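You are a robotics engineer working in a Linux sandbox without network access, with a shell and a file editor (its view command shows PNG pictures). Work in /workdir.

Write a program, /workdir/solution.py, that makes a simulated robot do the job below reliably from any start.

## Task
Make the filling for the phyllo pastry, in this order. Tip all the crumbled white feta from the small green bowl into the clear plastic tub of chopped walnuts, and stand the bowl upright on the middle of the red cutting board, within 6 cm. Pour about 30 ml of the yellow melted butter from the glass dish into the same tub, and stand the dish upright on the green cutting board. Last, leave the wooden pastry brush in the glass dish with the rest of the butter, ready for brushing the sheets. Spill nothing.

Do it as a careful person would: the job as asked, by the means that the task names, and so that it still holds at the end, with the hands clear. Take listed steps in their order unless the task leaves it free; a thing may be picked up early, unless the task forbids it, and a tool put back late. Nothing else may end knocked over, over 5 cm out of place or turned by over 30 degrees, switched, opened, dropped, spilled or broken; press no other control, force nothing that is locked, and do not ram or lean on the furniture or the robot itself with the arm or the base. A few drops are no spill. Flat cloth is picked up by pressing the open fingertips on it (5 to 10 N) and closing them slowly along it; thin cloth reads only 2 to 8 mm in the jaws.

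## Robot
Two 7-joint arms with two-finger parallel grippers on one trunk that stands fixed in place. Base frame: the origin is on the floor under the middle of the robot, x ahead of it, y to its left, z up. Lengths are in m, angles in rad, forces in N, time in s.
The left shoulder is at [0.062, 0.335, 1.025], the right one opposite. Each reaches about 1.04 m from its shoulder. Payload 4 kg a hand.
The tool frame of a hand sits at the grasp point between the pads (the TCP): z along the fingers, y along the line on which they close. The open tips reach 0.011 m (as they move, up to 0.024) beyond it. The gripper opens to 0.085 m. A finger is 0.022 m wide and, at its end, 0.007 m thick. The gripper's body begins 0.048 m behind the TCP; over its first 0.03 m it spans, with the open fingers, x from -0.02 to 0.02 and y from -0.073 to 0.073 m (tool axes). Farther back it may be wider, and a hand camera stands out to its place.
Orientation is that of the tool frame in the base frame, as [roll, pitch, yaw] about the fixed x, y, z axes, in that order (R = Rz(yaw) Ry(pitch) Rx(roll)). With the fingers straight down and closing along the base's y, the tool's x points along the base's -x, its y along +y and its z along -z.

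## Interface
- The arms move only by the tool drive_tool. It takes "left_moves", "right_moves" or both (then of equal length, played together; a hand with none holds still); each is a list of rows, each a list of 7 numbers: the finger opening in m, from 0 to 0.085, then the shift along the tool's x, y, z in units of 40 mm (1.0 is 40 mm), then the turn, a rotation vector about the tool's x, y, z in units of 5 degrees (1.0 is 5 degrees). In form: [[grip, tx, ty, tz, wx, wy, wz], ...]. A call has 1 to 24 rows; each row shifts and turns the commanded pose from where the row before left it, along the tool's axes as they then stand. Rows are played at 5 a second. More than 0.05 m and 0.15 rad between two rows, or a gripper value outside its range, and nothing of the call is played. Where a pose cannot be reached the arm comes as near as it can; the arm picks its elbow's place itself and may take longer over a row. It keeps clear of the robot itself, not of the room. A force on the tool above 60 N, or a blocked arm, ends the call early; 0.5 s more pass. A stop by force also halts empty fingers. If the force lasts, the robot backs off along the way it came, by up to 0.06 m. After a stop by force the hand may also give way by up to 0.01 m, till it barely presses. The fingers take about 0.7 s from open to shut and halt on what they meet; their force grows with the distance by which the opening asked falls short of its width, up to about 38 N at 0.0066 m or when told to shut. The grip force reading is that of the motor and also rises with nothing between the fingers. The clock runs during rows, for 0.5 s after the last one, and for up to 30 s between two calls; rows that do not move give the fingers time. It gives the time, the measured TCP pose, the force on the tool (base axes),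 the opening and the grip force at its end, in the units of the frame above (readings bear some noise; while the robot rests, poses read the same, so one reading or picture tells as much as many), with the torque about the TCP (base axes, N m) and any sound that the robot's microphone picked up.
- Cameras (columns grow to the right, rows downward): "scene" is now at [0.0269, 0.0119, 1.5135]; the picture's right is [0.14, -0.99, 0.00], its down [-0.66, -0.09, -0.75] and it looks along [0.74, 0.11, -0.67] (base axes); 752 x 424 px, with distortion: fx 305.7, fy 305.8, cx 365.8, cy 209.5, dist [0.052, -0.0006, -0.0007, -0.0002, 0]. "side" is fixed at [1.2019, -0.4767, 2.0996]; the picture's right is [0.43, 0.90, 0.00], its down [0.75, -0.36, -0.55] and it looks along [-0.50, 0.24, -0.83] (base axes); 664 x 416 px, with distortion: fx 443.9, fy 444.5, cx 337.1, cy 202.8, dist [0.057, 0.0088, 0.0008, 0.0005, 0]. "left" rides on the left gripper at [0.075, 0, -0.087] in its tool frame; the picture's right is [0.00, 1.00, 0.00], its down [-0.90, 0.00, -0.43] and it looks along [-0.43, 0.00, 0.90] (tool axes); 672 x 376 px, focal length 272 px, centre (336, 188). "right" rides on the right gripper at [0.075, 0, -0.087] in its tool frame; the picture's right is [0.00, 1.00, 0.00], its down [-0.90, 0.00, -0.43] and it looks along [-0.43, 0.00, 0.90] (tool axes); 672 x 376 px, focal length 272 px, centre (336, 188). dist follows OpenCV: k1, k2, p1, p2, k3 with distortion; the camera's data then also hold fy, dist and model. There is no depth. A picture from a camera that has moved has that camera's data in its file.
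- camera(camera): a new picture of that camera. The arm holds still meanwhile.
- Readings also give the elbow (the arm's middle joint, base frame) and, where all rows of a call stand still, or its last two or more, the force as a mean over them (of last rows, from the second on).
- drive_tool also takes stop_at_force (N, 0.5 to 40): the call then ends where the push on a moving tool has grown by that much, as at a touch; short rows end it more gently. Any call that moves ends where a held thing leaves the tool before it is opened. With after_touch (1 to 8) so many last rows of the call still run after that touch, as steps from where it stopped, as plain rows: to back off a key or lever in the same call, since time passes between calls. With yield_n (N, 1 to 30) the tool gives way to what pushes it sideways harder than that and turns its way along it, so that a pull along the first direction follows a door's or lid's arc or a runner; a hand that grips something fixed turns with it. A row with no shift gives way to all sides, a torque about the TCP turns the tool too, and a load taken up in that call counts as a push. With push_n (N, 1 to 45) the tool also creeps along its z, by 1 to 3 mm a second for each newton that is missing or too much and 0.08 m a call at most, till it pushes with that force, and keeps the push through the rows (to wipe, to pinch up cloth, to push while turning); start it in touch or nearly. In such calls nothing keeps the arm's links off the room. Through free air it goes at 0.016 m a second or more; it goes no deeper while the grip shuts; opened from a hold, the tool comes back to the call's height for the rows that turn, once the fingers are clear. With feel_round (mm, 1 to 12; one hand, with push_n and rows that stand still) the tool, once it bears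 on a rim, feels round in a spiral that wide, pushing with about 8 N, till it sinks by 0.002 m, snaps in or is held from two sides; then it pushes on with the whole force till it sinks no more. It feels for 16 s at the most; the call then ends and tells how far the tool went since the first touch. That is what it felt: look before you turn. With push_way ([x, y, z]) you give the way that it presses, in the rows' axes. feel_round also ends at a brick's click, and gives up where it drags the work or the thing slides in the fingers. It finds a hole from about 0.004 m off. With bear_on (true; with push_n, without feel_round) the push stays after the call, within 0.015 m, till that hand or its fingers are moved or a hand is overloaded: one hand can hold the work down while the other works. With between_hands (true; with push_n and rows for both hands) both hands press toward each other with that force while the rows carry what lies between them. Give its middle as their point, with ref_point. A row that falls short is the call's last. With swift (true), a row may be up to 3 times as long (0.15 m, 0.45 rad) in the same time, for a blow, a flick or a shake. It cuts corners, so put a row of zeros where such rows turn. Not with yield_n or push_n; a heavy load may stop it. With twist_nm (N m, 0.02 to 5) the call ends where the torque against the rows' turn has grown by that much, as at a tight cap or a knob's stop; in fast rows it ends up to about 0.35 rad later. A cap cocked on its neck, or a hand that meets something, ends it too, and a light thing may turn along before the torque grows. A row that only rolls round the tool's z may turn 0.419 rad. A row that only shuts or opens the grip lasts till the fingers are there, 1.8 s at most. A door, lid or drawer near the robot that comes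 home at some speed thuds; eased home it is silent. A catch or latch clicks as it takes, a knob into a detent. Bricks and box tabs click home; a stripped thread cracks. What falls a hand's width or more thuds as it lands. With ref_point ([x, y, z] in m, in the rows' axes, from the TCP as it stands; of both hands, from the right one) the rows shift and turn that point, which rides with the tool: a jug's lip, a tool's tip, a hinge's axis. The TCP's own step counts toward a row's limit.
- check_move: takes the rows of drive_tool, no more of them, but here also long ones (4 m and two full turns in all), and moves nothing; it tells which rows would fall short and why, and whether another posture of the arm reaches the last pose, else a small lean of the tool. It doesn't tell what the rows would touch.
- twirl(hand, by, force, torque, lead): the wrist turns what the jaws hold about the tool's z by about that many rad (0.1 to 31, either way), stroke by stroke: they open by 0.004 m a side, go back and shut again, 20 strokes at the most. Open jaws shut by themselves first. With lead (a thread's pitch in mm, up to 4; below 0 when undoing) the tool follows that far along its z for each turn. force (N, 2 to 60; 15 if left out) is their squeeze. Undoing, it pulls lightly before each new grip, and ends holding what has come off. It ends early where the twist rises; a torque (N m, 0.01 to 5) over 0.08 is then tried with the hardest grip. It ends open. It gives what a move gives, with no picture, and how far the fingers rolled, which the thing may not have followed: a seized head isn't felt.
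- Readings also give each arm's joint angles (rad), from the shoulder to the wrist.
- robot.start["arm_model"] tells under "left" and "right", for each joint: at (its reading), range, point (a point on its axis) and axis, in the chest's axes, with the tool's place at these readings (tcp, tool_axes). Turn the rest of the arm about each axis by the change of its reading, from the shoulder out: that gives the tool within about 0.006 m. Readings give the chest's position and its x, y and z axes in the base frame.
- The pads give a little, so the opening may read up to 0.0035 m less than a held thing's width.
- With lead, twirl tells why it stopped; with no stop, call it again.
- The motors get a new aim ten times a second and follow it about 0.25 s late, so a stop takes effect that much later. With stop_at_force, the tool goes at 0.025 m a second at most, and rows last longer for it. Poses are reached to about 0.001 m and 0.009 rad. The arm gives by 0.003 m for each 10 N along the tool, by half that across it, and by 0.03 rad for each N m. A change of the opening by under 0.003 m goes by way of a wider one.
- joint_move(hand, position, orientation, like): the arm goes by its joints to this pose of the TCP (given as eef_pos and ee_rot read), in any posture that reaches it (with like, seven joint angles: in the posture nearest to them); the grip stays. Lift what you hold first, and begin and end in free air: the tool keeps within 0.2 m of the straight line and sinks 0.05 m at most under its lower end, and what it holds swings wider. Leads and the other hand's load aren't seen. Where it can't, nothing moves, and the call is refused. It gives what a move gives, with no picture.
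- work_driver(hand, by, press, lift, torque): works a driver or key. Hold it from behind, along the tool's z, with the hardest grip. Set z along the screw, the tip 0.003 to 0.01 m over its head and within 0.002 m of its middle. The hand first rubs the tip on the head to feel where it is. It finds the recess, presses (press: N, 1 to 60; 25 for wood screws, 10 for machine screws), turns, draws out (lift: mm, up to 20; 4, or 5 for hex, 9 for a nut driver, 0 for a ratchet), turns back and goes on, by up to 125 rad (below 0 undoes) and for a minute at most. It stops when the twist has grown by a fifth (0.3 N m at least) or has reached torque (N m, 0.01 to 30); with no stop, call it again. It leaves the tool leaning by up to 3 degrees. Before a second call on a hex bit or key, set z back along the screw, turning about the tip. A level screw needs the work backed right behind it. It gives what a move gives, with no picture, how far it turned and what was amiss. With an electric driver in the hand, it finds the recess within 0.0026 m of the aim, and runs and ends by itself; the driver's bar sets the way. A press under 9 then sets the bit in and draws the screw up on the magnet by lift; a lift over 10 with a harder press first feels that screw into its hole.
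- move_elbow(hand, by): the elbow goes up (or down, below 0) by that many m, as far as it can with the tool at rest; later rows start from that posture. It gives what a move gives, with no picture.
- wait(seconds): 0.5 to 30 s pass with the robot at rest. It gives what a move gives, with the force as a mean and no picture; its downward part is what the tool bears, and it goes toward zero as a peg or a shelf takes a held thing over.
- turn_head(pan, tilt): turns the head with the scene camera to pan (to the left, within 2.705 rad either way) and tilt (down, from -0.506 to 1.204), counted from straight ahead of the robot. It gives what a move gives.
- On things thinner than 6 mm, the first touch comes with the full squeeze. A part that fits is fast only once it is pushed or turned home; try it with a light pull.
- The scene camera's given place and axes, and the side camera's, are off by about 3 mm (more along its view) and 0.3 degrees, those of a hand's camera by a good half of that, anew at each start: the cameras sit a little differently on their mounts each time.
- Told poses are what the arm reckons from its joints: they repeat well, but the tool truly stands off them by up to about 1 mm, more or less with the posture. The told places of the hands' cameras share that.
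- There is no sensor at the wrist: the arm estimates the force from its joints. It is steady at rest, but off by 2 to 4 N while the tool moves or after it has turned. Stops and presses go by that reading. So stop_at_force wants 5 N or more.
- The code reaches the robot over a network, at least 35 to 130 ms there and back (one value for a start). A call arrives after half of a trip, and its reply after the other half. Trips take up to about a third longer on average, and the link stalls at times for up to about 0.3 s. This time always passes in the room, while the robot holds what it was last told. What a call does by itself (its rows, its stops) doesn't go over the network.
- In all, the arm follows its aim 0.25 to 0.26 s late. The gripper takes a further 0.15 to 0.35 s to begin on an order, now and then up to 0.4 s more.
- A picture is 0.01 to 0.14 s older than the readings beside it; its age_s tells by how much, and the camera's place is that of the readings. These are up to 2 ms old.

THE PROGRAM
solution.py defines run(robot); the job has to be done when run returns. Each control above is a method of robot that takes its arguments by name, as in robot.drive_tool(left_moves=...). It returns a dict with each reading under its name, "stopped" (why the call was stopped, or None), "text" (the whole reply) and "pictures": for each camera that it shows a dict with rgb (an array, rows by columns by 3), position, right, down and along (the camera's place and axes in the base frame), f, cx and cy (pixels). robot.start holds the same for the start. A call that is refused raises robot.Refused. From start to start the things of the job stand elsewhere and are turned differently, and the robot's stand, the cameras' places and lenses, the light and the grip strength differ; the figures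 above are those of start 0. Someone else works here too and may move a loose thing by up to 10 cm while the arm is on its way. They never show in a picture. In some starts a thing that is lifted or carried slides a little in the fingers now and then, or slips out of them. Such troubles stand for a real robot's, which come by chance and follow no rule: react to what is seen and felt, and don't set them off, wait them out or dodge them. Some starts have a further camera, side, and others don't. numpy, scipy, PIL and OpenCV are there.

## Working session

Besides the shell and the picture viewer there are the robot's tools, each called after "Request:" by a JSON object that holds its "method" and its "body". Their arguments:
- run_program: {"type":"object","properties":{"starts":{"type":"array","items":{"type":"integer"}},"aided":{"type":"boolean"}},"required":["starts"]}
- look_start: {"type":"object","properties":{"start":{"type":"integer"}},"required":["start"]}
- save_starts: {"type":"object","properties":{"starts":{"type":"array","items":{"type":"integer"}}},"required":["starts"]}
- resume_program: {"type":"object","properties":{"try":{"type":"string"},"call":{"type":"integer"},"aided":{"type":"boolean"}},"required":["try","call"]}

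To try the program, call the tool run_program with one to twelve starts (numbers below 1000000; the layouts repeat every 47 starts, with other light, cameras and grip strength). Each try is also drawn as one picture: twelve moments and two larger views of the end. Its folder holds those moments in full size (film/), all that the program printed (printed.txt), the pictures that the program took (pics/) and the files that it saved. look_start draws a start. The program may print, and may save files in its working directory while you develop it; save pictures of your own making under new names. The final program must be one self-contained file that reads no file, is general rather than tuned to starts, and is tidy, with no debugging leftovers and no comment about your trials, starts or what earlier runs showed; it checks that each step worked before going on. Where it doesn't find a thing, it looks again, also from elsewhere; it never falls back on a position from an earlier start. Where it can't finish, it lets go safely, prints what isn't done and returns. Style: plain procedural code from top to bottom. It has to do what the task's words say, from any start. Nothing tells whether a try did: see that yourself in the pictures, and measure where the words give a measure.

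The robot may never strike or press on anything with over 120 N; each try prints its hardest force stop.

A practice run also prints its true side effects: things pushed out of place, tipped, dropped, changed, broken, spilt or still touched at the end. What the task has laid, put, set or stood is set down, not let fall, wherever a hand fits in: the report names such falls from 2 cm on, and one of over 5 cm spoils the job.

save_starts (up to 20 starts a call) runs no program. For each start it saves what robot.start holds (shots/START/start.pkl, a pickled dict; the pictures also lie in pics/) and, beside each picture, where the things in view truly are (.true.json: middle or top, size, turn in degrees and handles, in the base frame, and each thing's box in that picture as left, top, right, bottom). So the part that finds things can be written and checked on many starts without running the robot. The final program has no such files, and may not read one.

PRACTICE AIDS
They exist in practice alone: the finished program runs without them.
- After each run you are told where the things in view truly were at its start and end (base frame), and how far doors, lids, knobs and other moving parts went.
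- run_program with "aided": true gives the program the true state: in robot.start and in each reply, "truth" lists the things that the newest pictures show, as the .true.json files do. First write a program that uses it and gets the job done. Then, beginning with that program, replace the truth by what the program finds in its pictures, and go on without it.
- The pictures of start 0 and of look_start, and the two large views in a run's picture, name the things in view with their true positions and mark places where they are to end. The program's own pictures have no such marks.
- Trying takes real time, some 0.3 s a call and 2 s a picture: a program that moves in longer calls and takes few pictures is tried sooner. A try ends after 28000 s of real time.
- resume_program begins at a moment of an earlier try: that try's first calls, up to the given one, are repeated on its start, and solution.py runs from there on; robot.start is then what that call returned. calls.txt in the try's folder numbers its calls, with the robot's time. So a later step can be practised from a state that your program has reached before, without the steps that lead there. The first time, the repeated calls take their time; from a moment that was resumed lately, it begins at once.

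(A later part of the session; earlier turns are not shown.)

```bash
cd /workdir && cat src/a_head.py src/b_vision.py
```

```text
"""Makes the phyllo filling: the feta and 30 ml of butter go into the tub of walnuts.

Poses are 4 x 4 matrices in the base frame. A vessel's frame lies in the middle of its rim.
The brush's frame lies in its middle, with x toward the bristles. A "hold" is the pose of the
tool in the frame of the thing that it grips.
"""
from itertools import product
from types import SimpleNamespace

import cv2
import numpy as np
from numpy.linalg import inv, norm
from scipy import ndimage
from scipy.spatial.transform import Rotation

DEG = np.pi / 180
UP = np.array([0.0, 0.0, 1.0])

# The things of the job. An outline lists (radius, height) down a vessel, or (x, half width) along a flat thing.
COUNTER = 0.94
COUNTER_TINT = np.array([0.1, 0, -0.33])
FREE_AIR = COUNTER + 0.105
OBLONG = np.array([(-0.5, 0), (-0.5, 0.5), (0.5, 0.5), (0.5, 0)])
RED = SimpleNamespace(name="red board", material="red", outline=OBLONG * (0.405, 0.276), top=COUNTER + 0.012)
GREEN = SimpleNamespace(name="green board", material="green", outline=OBLONG * (0.400, 0.305), top=COUNTER + 0.016)
TUB = SimpleNamespace(name="tub", radius=0.061, height=0.083)
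BOWL = SimpleNamespace(
    name="bowl", radius=0.046, height=0.056, wall=0.044, lean=10 * DEG, deepest=0.019,
    outline=np.array([(0.046, 0), (0.042, -0.026), (0.026, -0.056)]),
    pitches=(42, 48, 36, 55, 30), lips=(35, 25, 45, 55, 65), lead=-0.02, dry_tilt=52 * DEG, full_tilt=132 * DEG)
DISH = SimpleNamespace(
    name="dish", radius=0.0612, height=0.054, wall=0.059, lean=15 * DEG, deepest=0.03,
    outline=np.array([(0.0625, 0), (0.053, -0.034), (0.046, -0.054)]),
    pitches=(48, 44, 55, 40, 36), lips=(25,), lead=0.01, dry_tilt=22 * DEG, full_tilt=42 * DEG)
DISH_FLOOR, DISH_FLARE = -0.047, 0.287
BRUSH = SimpleNamespace(
    name="brush", material="wood", height=0.005, tip=0.115, grip=-0.065, head=0.028, ferrule=0.04,
    outline=np.array([(-0.1145, 0), (-0.108, 0.007), (-0.085, 0.0117), (-0.055, 0.0115), (-0.017, 0.007),
                      (0, 0.01), (0.013, 0.0197), (0.066, 0.0197), (0.113, 0.0235), (0.114, 0)]))
BUTTER_ML = 30

# The robot. HAND_BALLS covers the hand with spheres (x, y, z, radius) in the tool frame.
OUTWARD = {"left": 1, "right": -1}
SHOULDER = {hand: np.array([0.06, 0.33 * sign, 1.025]) for hand, sign in OUTWARD.items()}
UPPER_ARM, FOREARM, HAND_LENGTH = 0.4208, 0.3143, 0.3095
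HAND_BALLS = np.array([
    (0, 0.017, 0.008, 0.011), (0, -0.017, 0.008, 0.011), (0, 0.036, -0.032, 0.015),
    (0, -0.036, -0.032, 0.015), (0, 0.045, -0.07, 0.025), (0, -0.045, -0.07, 0.025),
    (0, 0, -0.11, 0.04), (0.08, 0, -0.098, 0.032), (0.056, 0.028, -0.165, 0.027),
    (0.056, -0.028, -0.165, 0.027), (0, 0, -0.17, 0.05), (0, 0, -0.24, 0.06), (0, 0, -0.31, 0.07)])
LENS, LENS_AXIS = np.array([0.075, 0, -0.087]), np.array([-0.43, 0, 0.903])
WALL_GRIP, PLAY = 0.008, 0.018

# What is known at the moment; run() fills it in.
now = SimpleNamespace()


class Setback(Exception):
    """A step did not go as planned."""


# ---------------------------------------------------------------- geometry

def unit(vectors):
    return vectors / (norm(vectors, axis=-1, keepdims=True) + 1e-12)


def ramp(x, low, high):
    """0 up to low and 1 from high on, whichever of the two is larger."""
    return np.clip((x - low) / (high - low), 0, 1)


def heading(angle):
    return np.stack([np.cos(angle), np.sin(angle), np.zeros_like(angle)], -1)


def bearing(vectors):
    return np.arctan2(vectors[..., 1], vectors[..., 0])


def all_round(count):
    return np.arange(count) * 2 * np.pi / count


def shifted(shift):
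    pose = np.tile(np.eye(4), np.shape(shift)[:-1] + (1, 1))
    pose[..., :3, 3] = shift
    return pose


def turned(vector):
    vector = np.asarray(vector, float)
    pose = shifted(np.zeros_like(vector))
    pose[..., :3, :3] = Rotation.from_rotvec(vector.reshape(-1, 3)).as_matrix().reshape(vector.shape + (3,))
    return pose


def yawed(angle):
    return turned(np.multiply.outer(angle, UP))


def pitched(angle):
    return turned(np.multiply.outer(angle, [0, 1, 0]))


def raised(pose, height):
    return shifted(UP * height) @ pose


def pointing(yaw, pitch):
    """The tool's turn with the fingers along yaw, pitch below level, and the camera on top."""
    return yawed(yaw) @ pitched(np.add(pitch, np.pi / 2)) @ yawed(np.pi)


def placed(pose, points):
    return np.asarray(points) @ pose[:3, :3].T + pose[:3, 3]


def step_between(start, end):
    step = inv(start) @ end
    return step[:3, 3], Rotation.from_matrix(step[:3, :3]).as_rotvec()


def blend(start, end, share, long_way=False):
    shift, turn = step_between(start, end)
    return start @ shifted(shift * share) @ turned((turn - 2 * np.pi * long_way * unit(turn)) * share)


def tilt_of(pose):
    return np.arccos(min(1.0, pose[2, 2]))


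def where(thing):
    return now.poses[thing.name][:3, 3]


def margin_on(board, points):
    """How far the points lie inside the board's edges."""
    local = placed(inv(now.poses[board.name]), points)
    return (board.outline.max(0) - abs(local[..., :2])).min(-1)


def standing(thing, points):
    """The points, brought to the height of the thing's frame when it rests there."""
    points = np.array(points, float)
    ground = np.full(points.shape[:-1], COUNTER)
    for board in (RED, GREEN):
        ground = np.where(margin_on(board, points) > 0, board.top, ground)
    points[..., 2] = ground + thing.height
    return points


def gap_to_brush(brush, points):
    """Level distance from the points to the brush's middle line."""
    local = placed(inv(brush), points)
    return np.hypot(np.maximum(0, abs(local[..., 0]) - BRUSH.tip), local[..., 1])


# ---------------------------------------------------------------- reading pictures

def project(picture, points):
    offset = np.asarray(points) - picture["position"]
    depth = np.maximum(offset @ picture["along"], 1e-3)
    x, y = offset @ picture["right"] / depth, offset @ picture["down"] / depth
    if "dist" in picture:
        k1, k2, p1, p2, k3 = picture["dist"]
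        r2 = np.minimum(x * x + y * y, 4)
        gain = 1 + r2 * (k1 + r2 * (k2 + r2 * k3))
        x, y = x * gain + 2 * p1 * x * y + p2 * (r2 + 2 * x * x), y * gain + 2 * p2 * x * y + p1 * (r2 + 2 * y * y)
    return np.stack([picture["cx"] + picture["f"] * x, picture["cy"] + picture.get("fy", picture["f"]) * y], -1) - 0.5


def in_view(picture, points):
    pixels = project(picture, points)
    return ((pixels > 0) & (pixels < picture["open"].shape[::-1])).all()


def sample(image, pixels):
    grid = np.clip(pixels, -9, 9999).astype(np.float32).reshape(-1, pixels.shape[-2], 2)
    parts = [cv2.remap(image, part, None, cv2.INTER_LINEAR) for part in np.array_split(grid, len(grid) // 30000 + 1)]
    return np.concatenate(parts).reshape(pixels.shape[:-1] + image.shape[2:])


def ring(radius, height=0.0, count=20):
    return radius * heading(all_round(count)) + height * UP


def blurred(image, sigma):
    return cv2.GaussianBlur(image, (0, 0), sigma)


def finger_shapes(hand):
    """Point clouds of the fingers, which hide part of the hand's view."""
    tool, half = tool_pose(hand), now.readings[hand + "_gripper_width"] / 2
    tip = 0.023 - 0.013 * (abs(half) / 0.0425) ** 2.5
    finger = [(0, 0), (0.008, 0), (0.013, -0.02), (0.013, -0.08), (0, -0.08)]
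    knuckle = [(0.002, -0.045), (0.034, -0.045), (0.052, -0.075), (0.002, -0.075)]
    return [placed(tool, [(x, side * (half + y), tip + z) for y, z in part for x in (-0.012, 0.012)])
            for part in (finger, knuckle) for side in (1, -1)]


def masked(picture, shapes):
    """The picture with the outlines of the shapes marked as hidden."""
    hidden = np.zeros(picture["open"].shape, np.uint8)
    for shape in shapes:
        cv2.fillConvexPoly(hidden, cv2.convexHull(np.round(project(picture, shape)).astype(np.int32)), 1)
    hidden = cv2.dilate(hidden, np.ones((7, 7), np.uint8), borderValue=1)
    return {**picture, "open": picture["open"] * (1 - hidden)}


def balanced(camera, image):
    """The image without the camera's colour cast, as that has shown on the dark counter so far."""
    colours = image[::4, ::4].reshape(-1, 3)
    colours = colours[(colours.min(1) > 30) & (colours.max(1) < 110)]
    tints, tint = np.log(colours / colours[:, [1]]), COUNTER_TINT
    for spread in (0.2, 0.12):
        tint = np.median([tint, *tints[norm(tints - tint, axis=1) < spread]], 0)
    now.tints.setdefault(camera, []).append(tint)
    return np.float32(image * np.exp((COUNTER_TINT - np.median(now.tints[camera], 0)) * ramp(image, 255, 200)))


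def with_materials(camera, picture):
    """The picture with maps, from 0 to 1, of how much each pixel looks like each material."""
    smooth = balanced(camera, blurred(np.float32(picture["rgb"]), 0.8))
    red, green, blue = cv2.split(smooth)
    warmth = (red - green) / (red + green + 10)
    yellow = (np.minimum(red, green) - blue) / (np.maximum(red, green) + 15)
    down, across = np.gradient(np.log(smooth.mean(2) + 20))
    xx, yy, xy = blurred(across * across, 2), blurred(down * down, 2), blurred(across * down, 2)
    grain = np.sqrt(np.maximum(0, (xx + yy) / 2 - np.hypot((xx - yy) / 2, xy)))
    return {
        **picture, "smooth": smooth, "yellow": yellow, "open": np.ones_like(red),
        "red": ramp(warmth, 0.1, 0.22) * ramp(red, 70, 100) * ramp(yellow, 0.26, 0.2),
        "green": ramp(warmth, -0.08, -0.16) * ramp(green, 50, 80),
        "olive": ramp(yellow, 0.28, 0.42) * ramp(warmth, 0.02, -0.01) * ramp(warmth, -0.2, -0.14),
        "butter": (ramp(yellow, 0.33, 0.48) * ramp(warmth, -0.04, -0.01) * ramp(warmth, 0.14, 0.1)
                   * ramp(red, 80, 120)),
        "glare": ramp(smooth.min(2), 150, 210),
        "crumbs": ramp(grain, 0.015, 0.04) * ramp(blurred(yellow, 2), 0.14, 0.22),
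        "wood": ramp(yellow, 0.19, 0.32) * ramp(warmth, 0.03, 0.07) * ramp(warmth, 0.32, 0.24) * ramp(red, 60, 100)}


def take_picture(camera):
    picture = with_materials(camera, now.robot.camera(camera=camera)["pictures"][camera])
    return masked(picture, finger_shapes(camera) if camera in SHOULDER else [])


def share_of(picture, material, poses, points):
    """For each pose: which share of these points of it shows the material. Hidden ones count for little."""
    pixels = project(picture, points @ np.swapaxes(poses[:, :3, :3], 1, 2) + poses[:, None, :3, 3])
    seen = sample(picture["open"], pixels)
    return (sample(picture[material], pixels) * seen).mean(1) / (0.25 + 0.75 * seen.mean(1))


def outline_likeness(picture, thing, poses, margin, up_to=np.inf):
    """For each pose: how much more of the flat thing's material shows a margin inside of its outline than outside."""
    marks = np.append(0, np.cumsum(norm(np.diff(thing.outline, axis=0), axis=1)))
    edge = np.column_stack([np.interp(np.arange(0, marks[-1], 2.5 * margin), marks, c) for c in thing.outline.T])
    edge = np.pad(edge[edge[:, 0] < up_to], ((0, 0), (0, 1)), constant_values=0.001)
    edge = np.vstack([edge[:0:-1] * [1, -1, 1], edge])
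    outward = margin * np.cross(UP, unit(np.gradient(edge, axis=0)))
    return (share_of(picture, thing.material, poses, edge - outward)
            - share_of(picture, thing.material, poses, edge + outward))


def likeness(picture, thing, poses):
    """For each pose: how much the picture looks like the thing standing there, from 0 to 1."""
    if thing is BRUSH:
        return outline_likeness(picture, BRUSH, poses, 0.004)
    if thing is BOWL:
        return (share_of(picture, "olive", poses, ring(0.041, -0.003))
                - share_of(picture, "olive", poses, ring(0.054, -0.003)))
    if thing is DISH:
        pool = np.vstack([ring(0.043, -0.034), ring(0.025, -0.034, 8)])
        butter = share_of(picture, "butter", poses, pool)
        return (butter + np.minimum(2 * butter, 0.7 * share_of(picture, "glare", poses, pool))
                - share_of(picture, "butter", poses, ring(0.06, -0.036)))
    heap, around = np.vstack([ring(0.038, -0.06), ring(0.018, -0.06, 8)]), ring(0.058, -0.06)
    return (share_of(picture, "crumbs", poses, heap) - 0.5 * share_of(picture, "crumbs", poses, around)
            - 2 * share_of(picture, "olive", poses, np.vstack([heap, ring(0.047, -0.06)])))


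def square(reach, step):
    line = np.arange(-reach, reach + step / 2, step)
    return np.stack(np.meshgrid(line, line, [0]), -1).reshape(-1, 3)


def best_match(picture, thing, near, reach):
    """The likeliest pose of the resting thing within reach of a point, and its likeness."""
    spots, yaws = standing(thing, near + square(reach, 0.008)), np.zeros(1)
    if thing is BRUSH:
        wooden = share_of(picture, "wood", shifted(spots), ring(0.004, 0, 3))
        spots, yaws = spots[np.argsort(-wooden)[:400]], all_round(60)
    poses = (shifted(spots)[:, None] @ yawed(yaws)).reshape(-1, 4, 4)
    best = poses[likeness(picture, thing, poses).argmax()]
    shifts, turns = square(0.012, 0.0015), np.zeros(1)
    if thing is BRUSH:
        shifts, turns = shifts * [1.7, 0.6, 0], np.arange(-6, 7) * DEG
    poses = (best @ shifted(shifts)[:, None] @ yawed(turns)).reshape(-1, 4, 4)
    scores = outline_likeness(picture, BRUSH, poses, 0.002) if thing is BRUSH else likeness(picture, thing, poses)
    scores = scores.reshape(len(shifts), len(turns))
    weights = np.exp((scores - scores.max()) / 0.02)
    weights /= weights.sum()
    best = best @ shifted(weights.sum(1) @ shifts) @ yawed(weights.sum(0) @ turns)
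    return best, likeness(picture, thing, best[None])[0]


def rim_evidence(picture, vessel, pixels, normals, widths):
    """How much the picture looks like the vessel's rim at each of the pixels.

    The bowl's rim is the edge of its green; a clear vessel's is a band unlike both of its sides.
    """
    shades = np.log(picture["smooth"] + 20) @ np.float32([[1 / 3, -2.5, -0.8], [1 / 3, 2.5, -0.8], [1 / 3, 0, 1.6]])
    along = (normals[:, ::-1] * [1, -1])[:, None]
    offsets = ([0 * widths - 1.5, 0 * widths + 1.5] if vessel is BOWL
               else [-0.2 * widths, -0.5 * widths - 1.2, 0.2 * widths, 0.5 * widths + 1.2])
    seen = [np.median([sample(shades, pixels + (normals * offset[:, None])[:, None] + step * along)
                       for step in (-2, 0, 2)], 0) for offset in offsets]
    if vessel is BOWL:
        green = [sample(picture["olive"], pixels + step * normals[:, None]) for step in (-2.5, 2.5)]
        contrast = norm(seen[0] - seen[1], axis=-1)
        return contrast / (contrast + 0.3) * (0.3 + 0.7 * green[0]) * (1 - 0.6 * green[1])
    inner, outer = seen[0] - seen[1], seen[2] - seen[3]
    contrast = (np.minimum(norm(inner, axis=-1), norm(outer, axis=-1))
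                * np.clip((unit(inner) * unit(outer)).sum(-1), 0, 1))
    return contrast / (contrast + 0.12) * (1 - 0.7 * sample(picture["butter"], pixels))


def nudged(vessel, pose, change):
    """The pose shifted along its axes and tilted about the place on the rim where the fingers would be."""
    pivot = shifted([-vessel.radius, 0, 0])
    return pose @ pivot @ shifted(change[:3]) @ turned([change[3], change[4], 0]) @ inv(pivot)


def dish_radius(height):
    return DISH.wall + DISH_FLARE * height


def outlines(vessel, pose, level):
    """The vessel's rim and the line where butter meets its wall, if that has a level on its axis."""
    spokes = ring(1, 0, 120)
    lines = [vessel.radius * spokes]
    if level:
        rises = spokes @ pose[2, :3, None]
        heights = (level * pose[2, 2] - DISH.wall * rises) / (pose[2, 2] + DISH_FLARE * rises)
        lines.append(dish_radius(heights) * spokes + heights * UP)
    return placed(pose, lines)


def butter_evidence(picture, pixels, normals):
    """How much the picture looks like the edge of the butter at each of the pixels."""
    outward = normals[:, None]
    drop = sample(picture["smooth"], pixels - 1.5 * outward) - sample(picture["smooth"], pixels + 1.5 * outward)
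    edge = np.maximum(0, np.minimum(drop[..., 1], drop[..., 1] - drop[..., 2]))
    return edge / (0.5 * edge + 60) * sample(picture["butter"], pixels - 4 * outward)


def fit_rim(picture, vessel, pose, doubt, level=0.0):
    """Fits the vessel's pose to its rim in the picture, and with it the butter's level if one is given.

    The doubt is how far the given pose may be off in x, y, z and in its two tilts.
    A level of 0 stands for none, also in the result if the butter's edge does not show.
    """
    doubt, chance = np.append(doubt, 0.004 * bool(level)), np.random.default_rng(0)
    for shrink in (1, 0.3):
        pixels = project(picture, outlines(vessel, pose, level))
        normals = unit(np.roll(pixels, -1, 1) - np.roll(pixels, 1, 1))[..., ::-1] * [-1, 1]
        moved = project(picture, [outlines(vessel, nudged(vessel, pose, nudge), level and level + nudge[5])
                                  for nudge in 1e-4 * np.eye(6)])
        slopes = np.moveaxis(((moved - pixels) * normals).sum(-1), 0, -1) / 1e-4
        widths, slopes = 0.005 * norm(slopes[0, :, :3], axis=1), np.vstack(slopes) * doubt * shrink
        seen = sample(picture["open"], pixels).ravel() > 0.99
        if seen.mean() < 0.2:
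            return SimpleNamespace(pose=pose, level=0.0, strength=0.0)
        span = int(np.clip(2.5 * np.median(norm(slopes[seen], axis=1)) + 4, 6, 60))
        offsets, each = np.arange(-span, span + 0.1, 0.5), np.arange(len(slopes))
        across = pixels[:, :, None] + normals[:, :, None] * offsets[:, None]
        seen = np.vstack(sample(picture["open"], across) > 0.99)
        evidence = [rim_evidence(picture, vessel, across[0], normals[0], widths)]
        evidence = np.vstack(evidence + [butter_evidence(picture, line, normals[1]) for line in across[1:]]) * seen
        changes = np.zeros((1, 6))
        for scatter, blur in ((1, 4), (0.4, 3), (0.15, 2), (0.06, 1.5)):
            changes = np.vstack([changes, chance.choice(changes, 2000) + scatter * chance.standard_normal((2000, 6))])
            hits = np.clip(np.round(2 * (changes @ slopes.T + span)).astype(int), 0, len(offsets) - 1)
            scores = ndimage.gaussian_filter1d(np.where(seen, evidence, 0.15), blur, axis=1)[each, hits].mean(1)
            changes = changes[np.argsort(0.003 * shrink * (changes ** 2).sum(1) - scores)[:25]]
        change = changes[0]
        for _ in range(8):
            expected = slopes @ change
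            pull = evidence ** 2 * np.exp(-0.5 * ((offsets - expected[:, None]) / 2.5) ** 2)
            misses = (pull * offsets).sum(1) / (pull.sum(1) + 1e-9) - expected
            hits = np.clip(np.round(2 * (expected + span)).astype(int), 0, len(offsets) - 1)
            weighted = slopes.T * np.sqrt(pull.sum(1)) / (1 + misses ** 2)
            change = change + np.linalg.solve(weighted @ slopes + 0.01 * np.eye(6), weighted @ misses)
        change = change * doubt * shrink
        pose, level = nudged(vessel, pose, change), level + change[5]
    found = evidence[each, hits].reshape(len(pixels), -1)
    return SimpleNamespace(pose=pose, level=level * (found[1:].sum() > 4),
                           strength=found.sum() / max(30, seen[each, hits].sum()))


def recognise(picture, thing, near, reach):
    """Notes where the resting thing is, if the picture shows it beyond doubt. Tells whether it does."""
    pose, score = best_match(picture, thing, near, reach)
    sure = score > 0.42
    if thing is not BRUSH:
        fit = fit_rim(picture, thing, pose, (0.005, 0.005, 0.003, 0, 0))
        pose = shifted(picture["along"] * (pose[2, 3] - fit.pose[2, 3]) / picture["along"][2]) @ fit.pose
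        sure = score > 0.55 and fit.strength > 0.22 and in_view(picture, pose[:3, 3])
    if sure:
        now.poses[thing.name] = pose
    return sure


def glimpse(picture, thing, near, reach):
    """Notes roughly where the thing is, if the picture shows it from afar. Tells whether it does."""
    pose, score = best_match(picture, thing, near, reach)
    if score > 0.3:
        now.poses[thing.name] = pose
    return score > 0.3


def recognise_board(picture, board):
    """Notes the board's pose, with x along its length, if the picture shows most of its outline."""
    poses = shifted(square(1.0, 0.02) + [0.4, 0, board.top])
    best = poses[share_of(picture, board.material, poses, np.vstack([ring(0.12), ring(0.16)])).argmax()]
    for step, turns in ((0.02, np.arange(0, 180, 6)), (0.008, np.arange(-8, 9, 2)), (0.004, np.arange(-3, 4))):
        poses = (best @ shifted(square(6 * step, 0.75 * step))[:, None] @ yawed(turns * DEG)).reshape(-1, 4, 4)
        best = poses[outline_likeness(picture, board, poses, step).argmax()]
    if outline_likeness(picture, board, best[None], 0.015)[0] > 0.5 and in_view(picture, placed(best, ring(0.19))):
        now.poses[board.name] = best


def butter_below(level, tilt=0.0):
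    """The millilitres in the tilted dish when the butter stands at a level above the middle of its rim."""
    heights, step = np.linspace(DISH_FLOOR, 0, 470, retstep=True)
    radii = dish_radius(heights)
    cut = np.clip((np.cos(tilt) * heights - level) / max(np.sin(tilt), 0.01) / radii, -1, 1)
    return 1e6 * step * (radii ** 2 * (np.arccos(cut) - cut * np.sqrt(1 - cut ** 2))).sum()


def crumb_in(picture, bowl):
    """Whether a crumb-sized spot on the bowl's floor is darker than what is round it, or paler than a glint."""
    floor = square(0.02, 0.001)
    floor = placed(bowl, floor[norm(floor, axis=1) < 0.02] - 0.047 * UP)
    paleness = np.log(picture["smooth"] + 30) @ np.float32([0.5, 0, 0.5])
    middles, around = [project(picture, floor[:, None] + ring(radius)) for radius in (0.002, 0.0065)]
    rises = sample(paleness, middles).mean(1, keepdims=True) - sample(paleness, around)
    paler, darker = np.percentile([rises, -rises] * sample(picture["open"], around), 20, axis=2).max(1)
    return paler > 0.4 or darker > 0.1
```

```bash
cd /workdir && cat src/c_motion.py
```

```text
# ---------------------------------------------------------------- moving the arms

def tool_pose(hand):
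    turn = Rotation.from_euler("xyz", now.readings[hand + "_ee_rot"]).as_rotvec()
    return shifted(now.readings[hand + "_eef_pos"]) @ turned(turn)


def wrist_of(hand, poses):
    """Where the wrist is, seen from the shoulder."""
    return poses[..., :3, 3] - HAND_LENGTH * poses[..., :3, 2] - SHOULDER[hand]


def balls_of(poses):
    return HAND_BALLS[:, :3] @ np.swapaxes(poses[..., :3, :3], -1, -2) + poses[..., None, :3, 3]


def other_vessels(thing):
    return [v for v in (TUB, BOWL, DISH) if v is not thing and v.name in now.poses]


def effort(hand, poses, thing=None):
    """How near each tool pose comes to the limits of the arm, with its elbow up, or to anything but the thing in hand.

    It is infinite where the pose will not do.
    """
    wrist = wrist_of(hand, poses)
    span, out = norm(wrist, axis=-1), norm(wrist[..., :2], axis=-1)
    at_wrist = np.arccos(np.clip((span ** 2 + FOREARM ** 2 - UPPER_ARM ** 2) / (2 * span * FOREARM), -1, 1))
    joint = inv(pointing(bearing(wrist), at_wrist - np.arctan2(wrist[..., 2], out))) @ poses
    bend = np.arccos(np.clip(joint[..., 2, 2], -1, 1))
    roll = np.arctan2(joint[..., 1, 0] - joint[..., 0, 1], joint[..., 0, 0] + joint[..., 1, 1]) + joint[..., 1, 2]
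    balls = balls_of(poses)
    gaps = np.minimum(balls[..., 2] - COUNTER + 0.002, balls[..., 0] - 0.04)
    for vessel in other_vessels(thing):
        offset = balls - where(vessel)
        beside = np.maximum(0, norm(offset[..., :2], axis=-1) - vessel.radius)
        gaps = np.minimum(gaps, np.hypot(beside, np.maximum(0, offset[..., 2])) - 0.008)
    loads = np.array([
        ramp(span, 0.69, 0.728), ramp(span, 0.40, 0.29), ramp(out, 0.24, 0.10), ramp(bend, 1.2, 1.97), ramp(bend, 0.6, -0.1),
        ramp(abs(roll), 1.7, 2.85), ramp(norm(poses[..., :2, 3] - SHOULDER[hand][:2], axis=-1), 0.3, 0.22),
        ramp((gaps - HAND_BALLS[:, 3]).min(-1), 0.02, 0)])
    return np.where(loads.max(0) < 1, (loads ** 2).sum(0), np.inf)


def cheapest(costs, count):
    """Indices of the lowest finite costs, lowest first."""
    order = np.argsort(costs, axis=None)[:count]
    return [np.unravel_index(i, costs.shape) for i in order if np.isfinite(costs.flat[i])]


def rows_along(poses, opening):
    steps = [step_between(start, end) for start, end in zip(poses, poses[1:])]
    return [[opening, *(shift / 0.04).tolist(), *(turn / (5 * DEG)).tolist()] for shift, turn in steps]


def in_reach(hand, way):
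    rows = rows_along([tool_pose(hand), *way], now.opening[hand])
    return "every row is in reach" in now.robot.check_move(**{hand + "_moves": rows})["text"]


def wound_up(hand):
    """Whether the upper arm or the forearm has twisted far toward the end of its range."""
    angles = now.readings[hand + "_joint angles"]
    return abs(angles[2]) > 1.2 or abs(angles[4]) > 2.0 or angles[5] < 0


def keep_elbow_up(hand):
    """The arm lets its elbow sway aside and sink as it works. Raising it winds a wound-up arm further."""
    angles = now.readings[hand + "_joint angles"]
    swayed = abs(np.sin(angles[1]) * np.sin(angles[2])) > 0.3
    sunk = now.readings[hand + "_elbow"][2] < 1.3 and angles[3] > 1.5
    if sunk or swayed and not wound_up(hand):
        now.readings = now.robot.move_elbow(hand=hand, by=0.3)


def drive(hand, way, speed, spin, **options):
    """Leads the tool through the poses, easing in and out. Gives why it stopped early, if it did."""
    way = [tool_pose(hand), *way]
    steps = [step_between(start, end) for start, end in zip(way, way[1:])]
    marks = np.cumsum([0] + [5 * max(norm(shift) / speed, norm(turn) / spin, 1e-6) for shift, turn in steps])
    calls = int(np.ceil(max(marks[-1] / 14, sum(2.3 * norm(shift) + 0.8 * norm(turn) for shift, turn in steps))))
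    count = int(np.ceil(marks[-1] / calls + 3))
    pace = np.minimum(4, np.minimum(np.arange(count) + 1, count - np.arange(count)))
    for call in range(calls):
        poses = [tool_pose(hand)]
        for at in np.interp((call + np.cumsum(pace) / pace.sum()) / calls, marks / marks[-1], range(len(way))):
            leg = min(int(at), len(way) - 2)
            poses.append(blend(way[leg], way[leg + 1], at - leg))
        now.readings = now.robot.drive_tool(**{hand + "_moves": rows_along(poses, now.opening[hand])}, **options)
        if now.readings["stopped"] or norm(step_between(poses[-1], tool_pose(hand))[0]) > 0.03:
            break
        if call < calls - 1:
            keep_elbow_up(hand)
    return now.readings["stopped"]


def move(hand, way, speed=0.24, spin=0.72):
    """Like drive, but the tool has to come to rest at the end of the way, and with what it held."""
    stopped = drive(hand, way, speed, spin)
    if not stopped and norm(step_between(way[-1], tool_pose(hand))[0]) > 0.003:
        now.readings = now.robot.wait(seconds=1)
    if now.held and (now.readings[hand + "_gripper_width"] < 0.002 or "left the tool" in (stopped or "")):
        lost, now.held = now.held, None
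        raise Setback(f"the {lost.name} slipped out of the fingers")
    shift, turn = step_between(way[-1], tool_pose(hand))
    if stopped or norm(shift) > 0.012 or norm(turn) > 4 * DEG:
        raise Setback(stopped or f"the {hand} hand fell short")


def set_fingers(hand, opening):
    now.opening[hand] = opening
    now.readings = now.robot.drive_tool(**{hand + "_moves": [[opening, 0, 0, 0, 0, 0, 0]]})
    return now.readings[hand + "_gripper_width"]


def release(hand):
    set_fingers(hand, min(0.085, now.readings[hand + "_gripper_width"] + PLAY))


def aloft(hand, pose, thing=None, hold=None, free_air=FREE_AIR):
    """The pose, raised till hand and load are in free air, and drawn in as far as the reach demands."""
    lowest = (balls_of(pose)[:, 2] - HAND_BALLS[:, 3]).min()
    if thing is BRUSH:
        lowest = min(lowest, placed(pose @ inv(hold), [BRUSH.tip, 0, -0.03])[2])
    elif thing:
        lowest = min(lowest, (pose @ inv(hold))[2, 3] - thing.height)
    rise = max(0, free_air - lowest)
    wrist = wrist_of(hand, pose)
    farthest = np.sqrt(max(0.01, max(norm(wrist) - 0.1 * rise, 0.69) ** 2 - (wrist[2] + rise) ** 2))
    return shifted(UP * rise - heading(bearing(wrist)) * max(0, norm(wrist[:2]) - farthest)) @ pose


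def route(hand, start, goal, thing=None, hold=None):
    """Up into free air, round the shoulder, and down to the goal. The wrist turns the way that it can."""
    ends = [aloft(hand, pose, thing, hold) for pose in (start, goal)]
    angles = [bearing(wrist_of(hand, pose)) for pose in ends]
    shoulder, wrist = shifted(SHOULDER[hand]), shifted([0, 0, HAND_LENGTH])
    first, last = [inv(shoulder @ yawed(angle)) @ pose @ inv(wrist) for angle, pose in zip(angles, ends)]
    sweeps = [[shoulder @ yawed(np.interp(share, (0, 1), angles)) @ blend(first, last, share, long_way) @ wrist
               for share in np.linspace(0, 1, 12)] for long_way in (False, True)]
    sweeps = np.array([[aloft(hand, pose, thing, hold) for pose in sweep] for sweep in sweeps])
    return [*sweeps[np.isinf(effort(hand, sweeps, thing)).sum(1).argmin()], goal]


def route_to(hand, goal):
    return route(hand, tool_pose(hand), goal, now.held, now.hold)


def swing(hand, goal):
    """Takes the empty hand to a pose high in the air by the joints, which also unwinds the arm."""
    start = tool_pose(hand)
    if start[2, 3] < FREE_AIR + 0.14:
        drive(hand, [aloft(hand, start), aloft(hand, start, free_air=FREE_AIR + 0.14)], 0.24, 0.72)
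    now.readings = now.robot.joint_move(
        hand=hand, position=goal[:3, 3].tolist(),
        orientation=Rotation.from_matrix(goal[:3, :3]).as_euler("xyz").tolist(),
        like=[-OUTWARD[hand] * float(bearing(wrist_of(hand, goal))), 0.3, 0, 1.2, 0, 1.3, 0])
    if now.readings["stopped"]:
        raise Setback(now.readings["stopped"])


def park(hand, unwind=False):
    """Takes the empty hand up and aside, out of the other's way and out of the head's view."""
    rest = shifted([0.36, 0.66 * OUTWARD[hand], 1.25]) @ pointing(0.83 * OUTWARD[hand], 65 * DEG)
    way = route_to(hand, rest)
    if unwind or wound_up(hand) or not in_reach(hand, way):
        swing(hand, rest)
    else:
        move(hand, way)
    now.out.discard(hand)


def travel(hand, goal):
    """Takes the empty hand to the goal, once the other is parked."""
    for other in now.out - {hand}:
        park(other)
    keep_elbow_up(hand)
    if wound_up(hand) or not in_reach(hand, route_to(hand, goal)):
        park(hand, unwind=True)
    now.out.add(hand)
    move(hand, route_to(hand, goal))


def approach(hand, goal):
    """Like travel, for a hand that is to grip: it comes once more if the arm has wound up on the way."""
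    travel(hand, goal)
    if wound_up(hand):
        travel(hand, goal)
    keep_elbow_up(hand)
```

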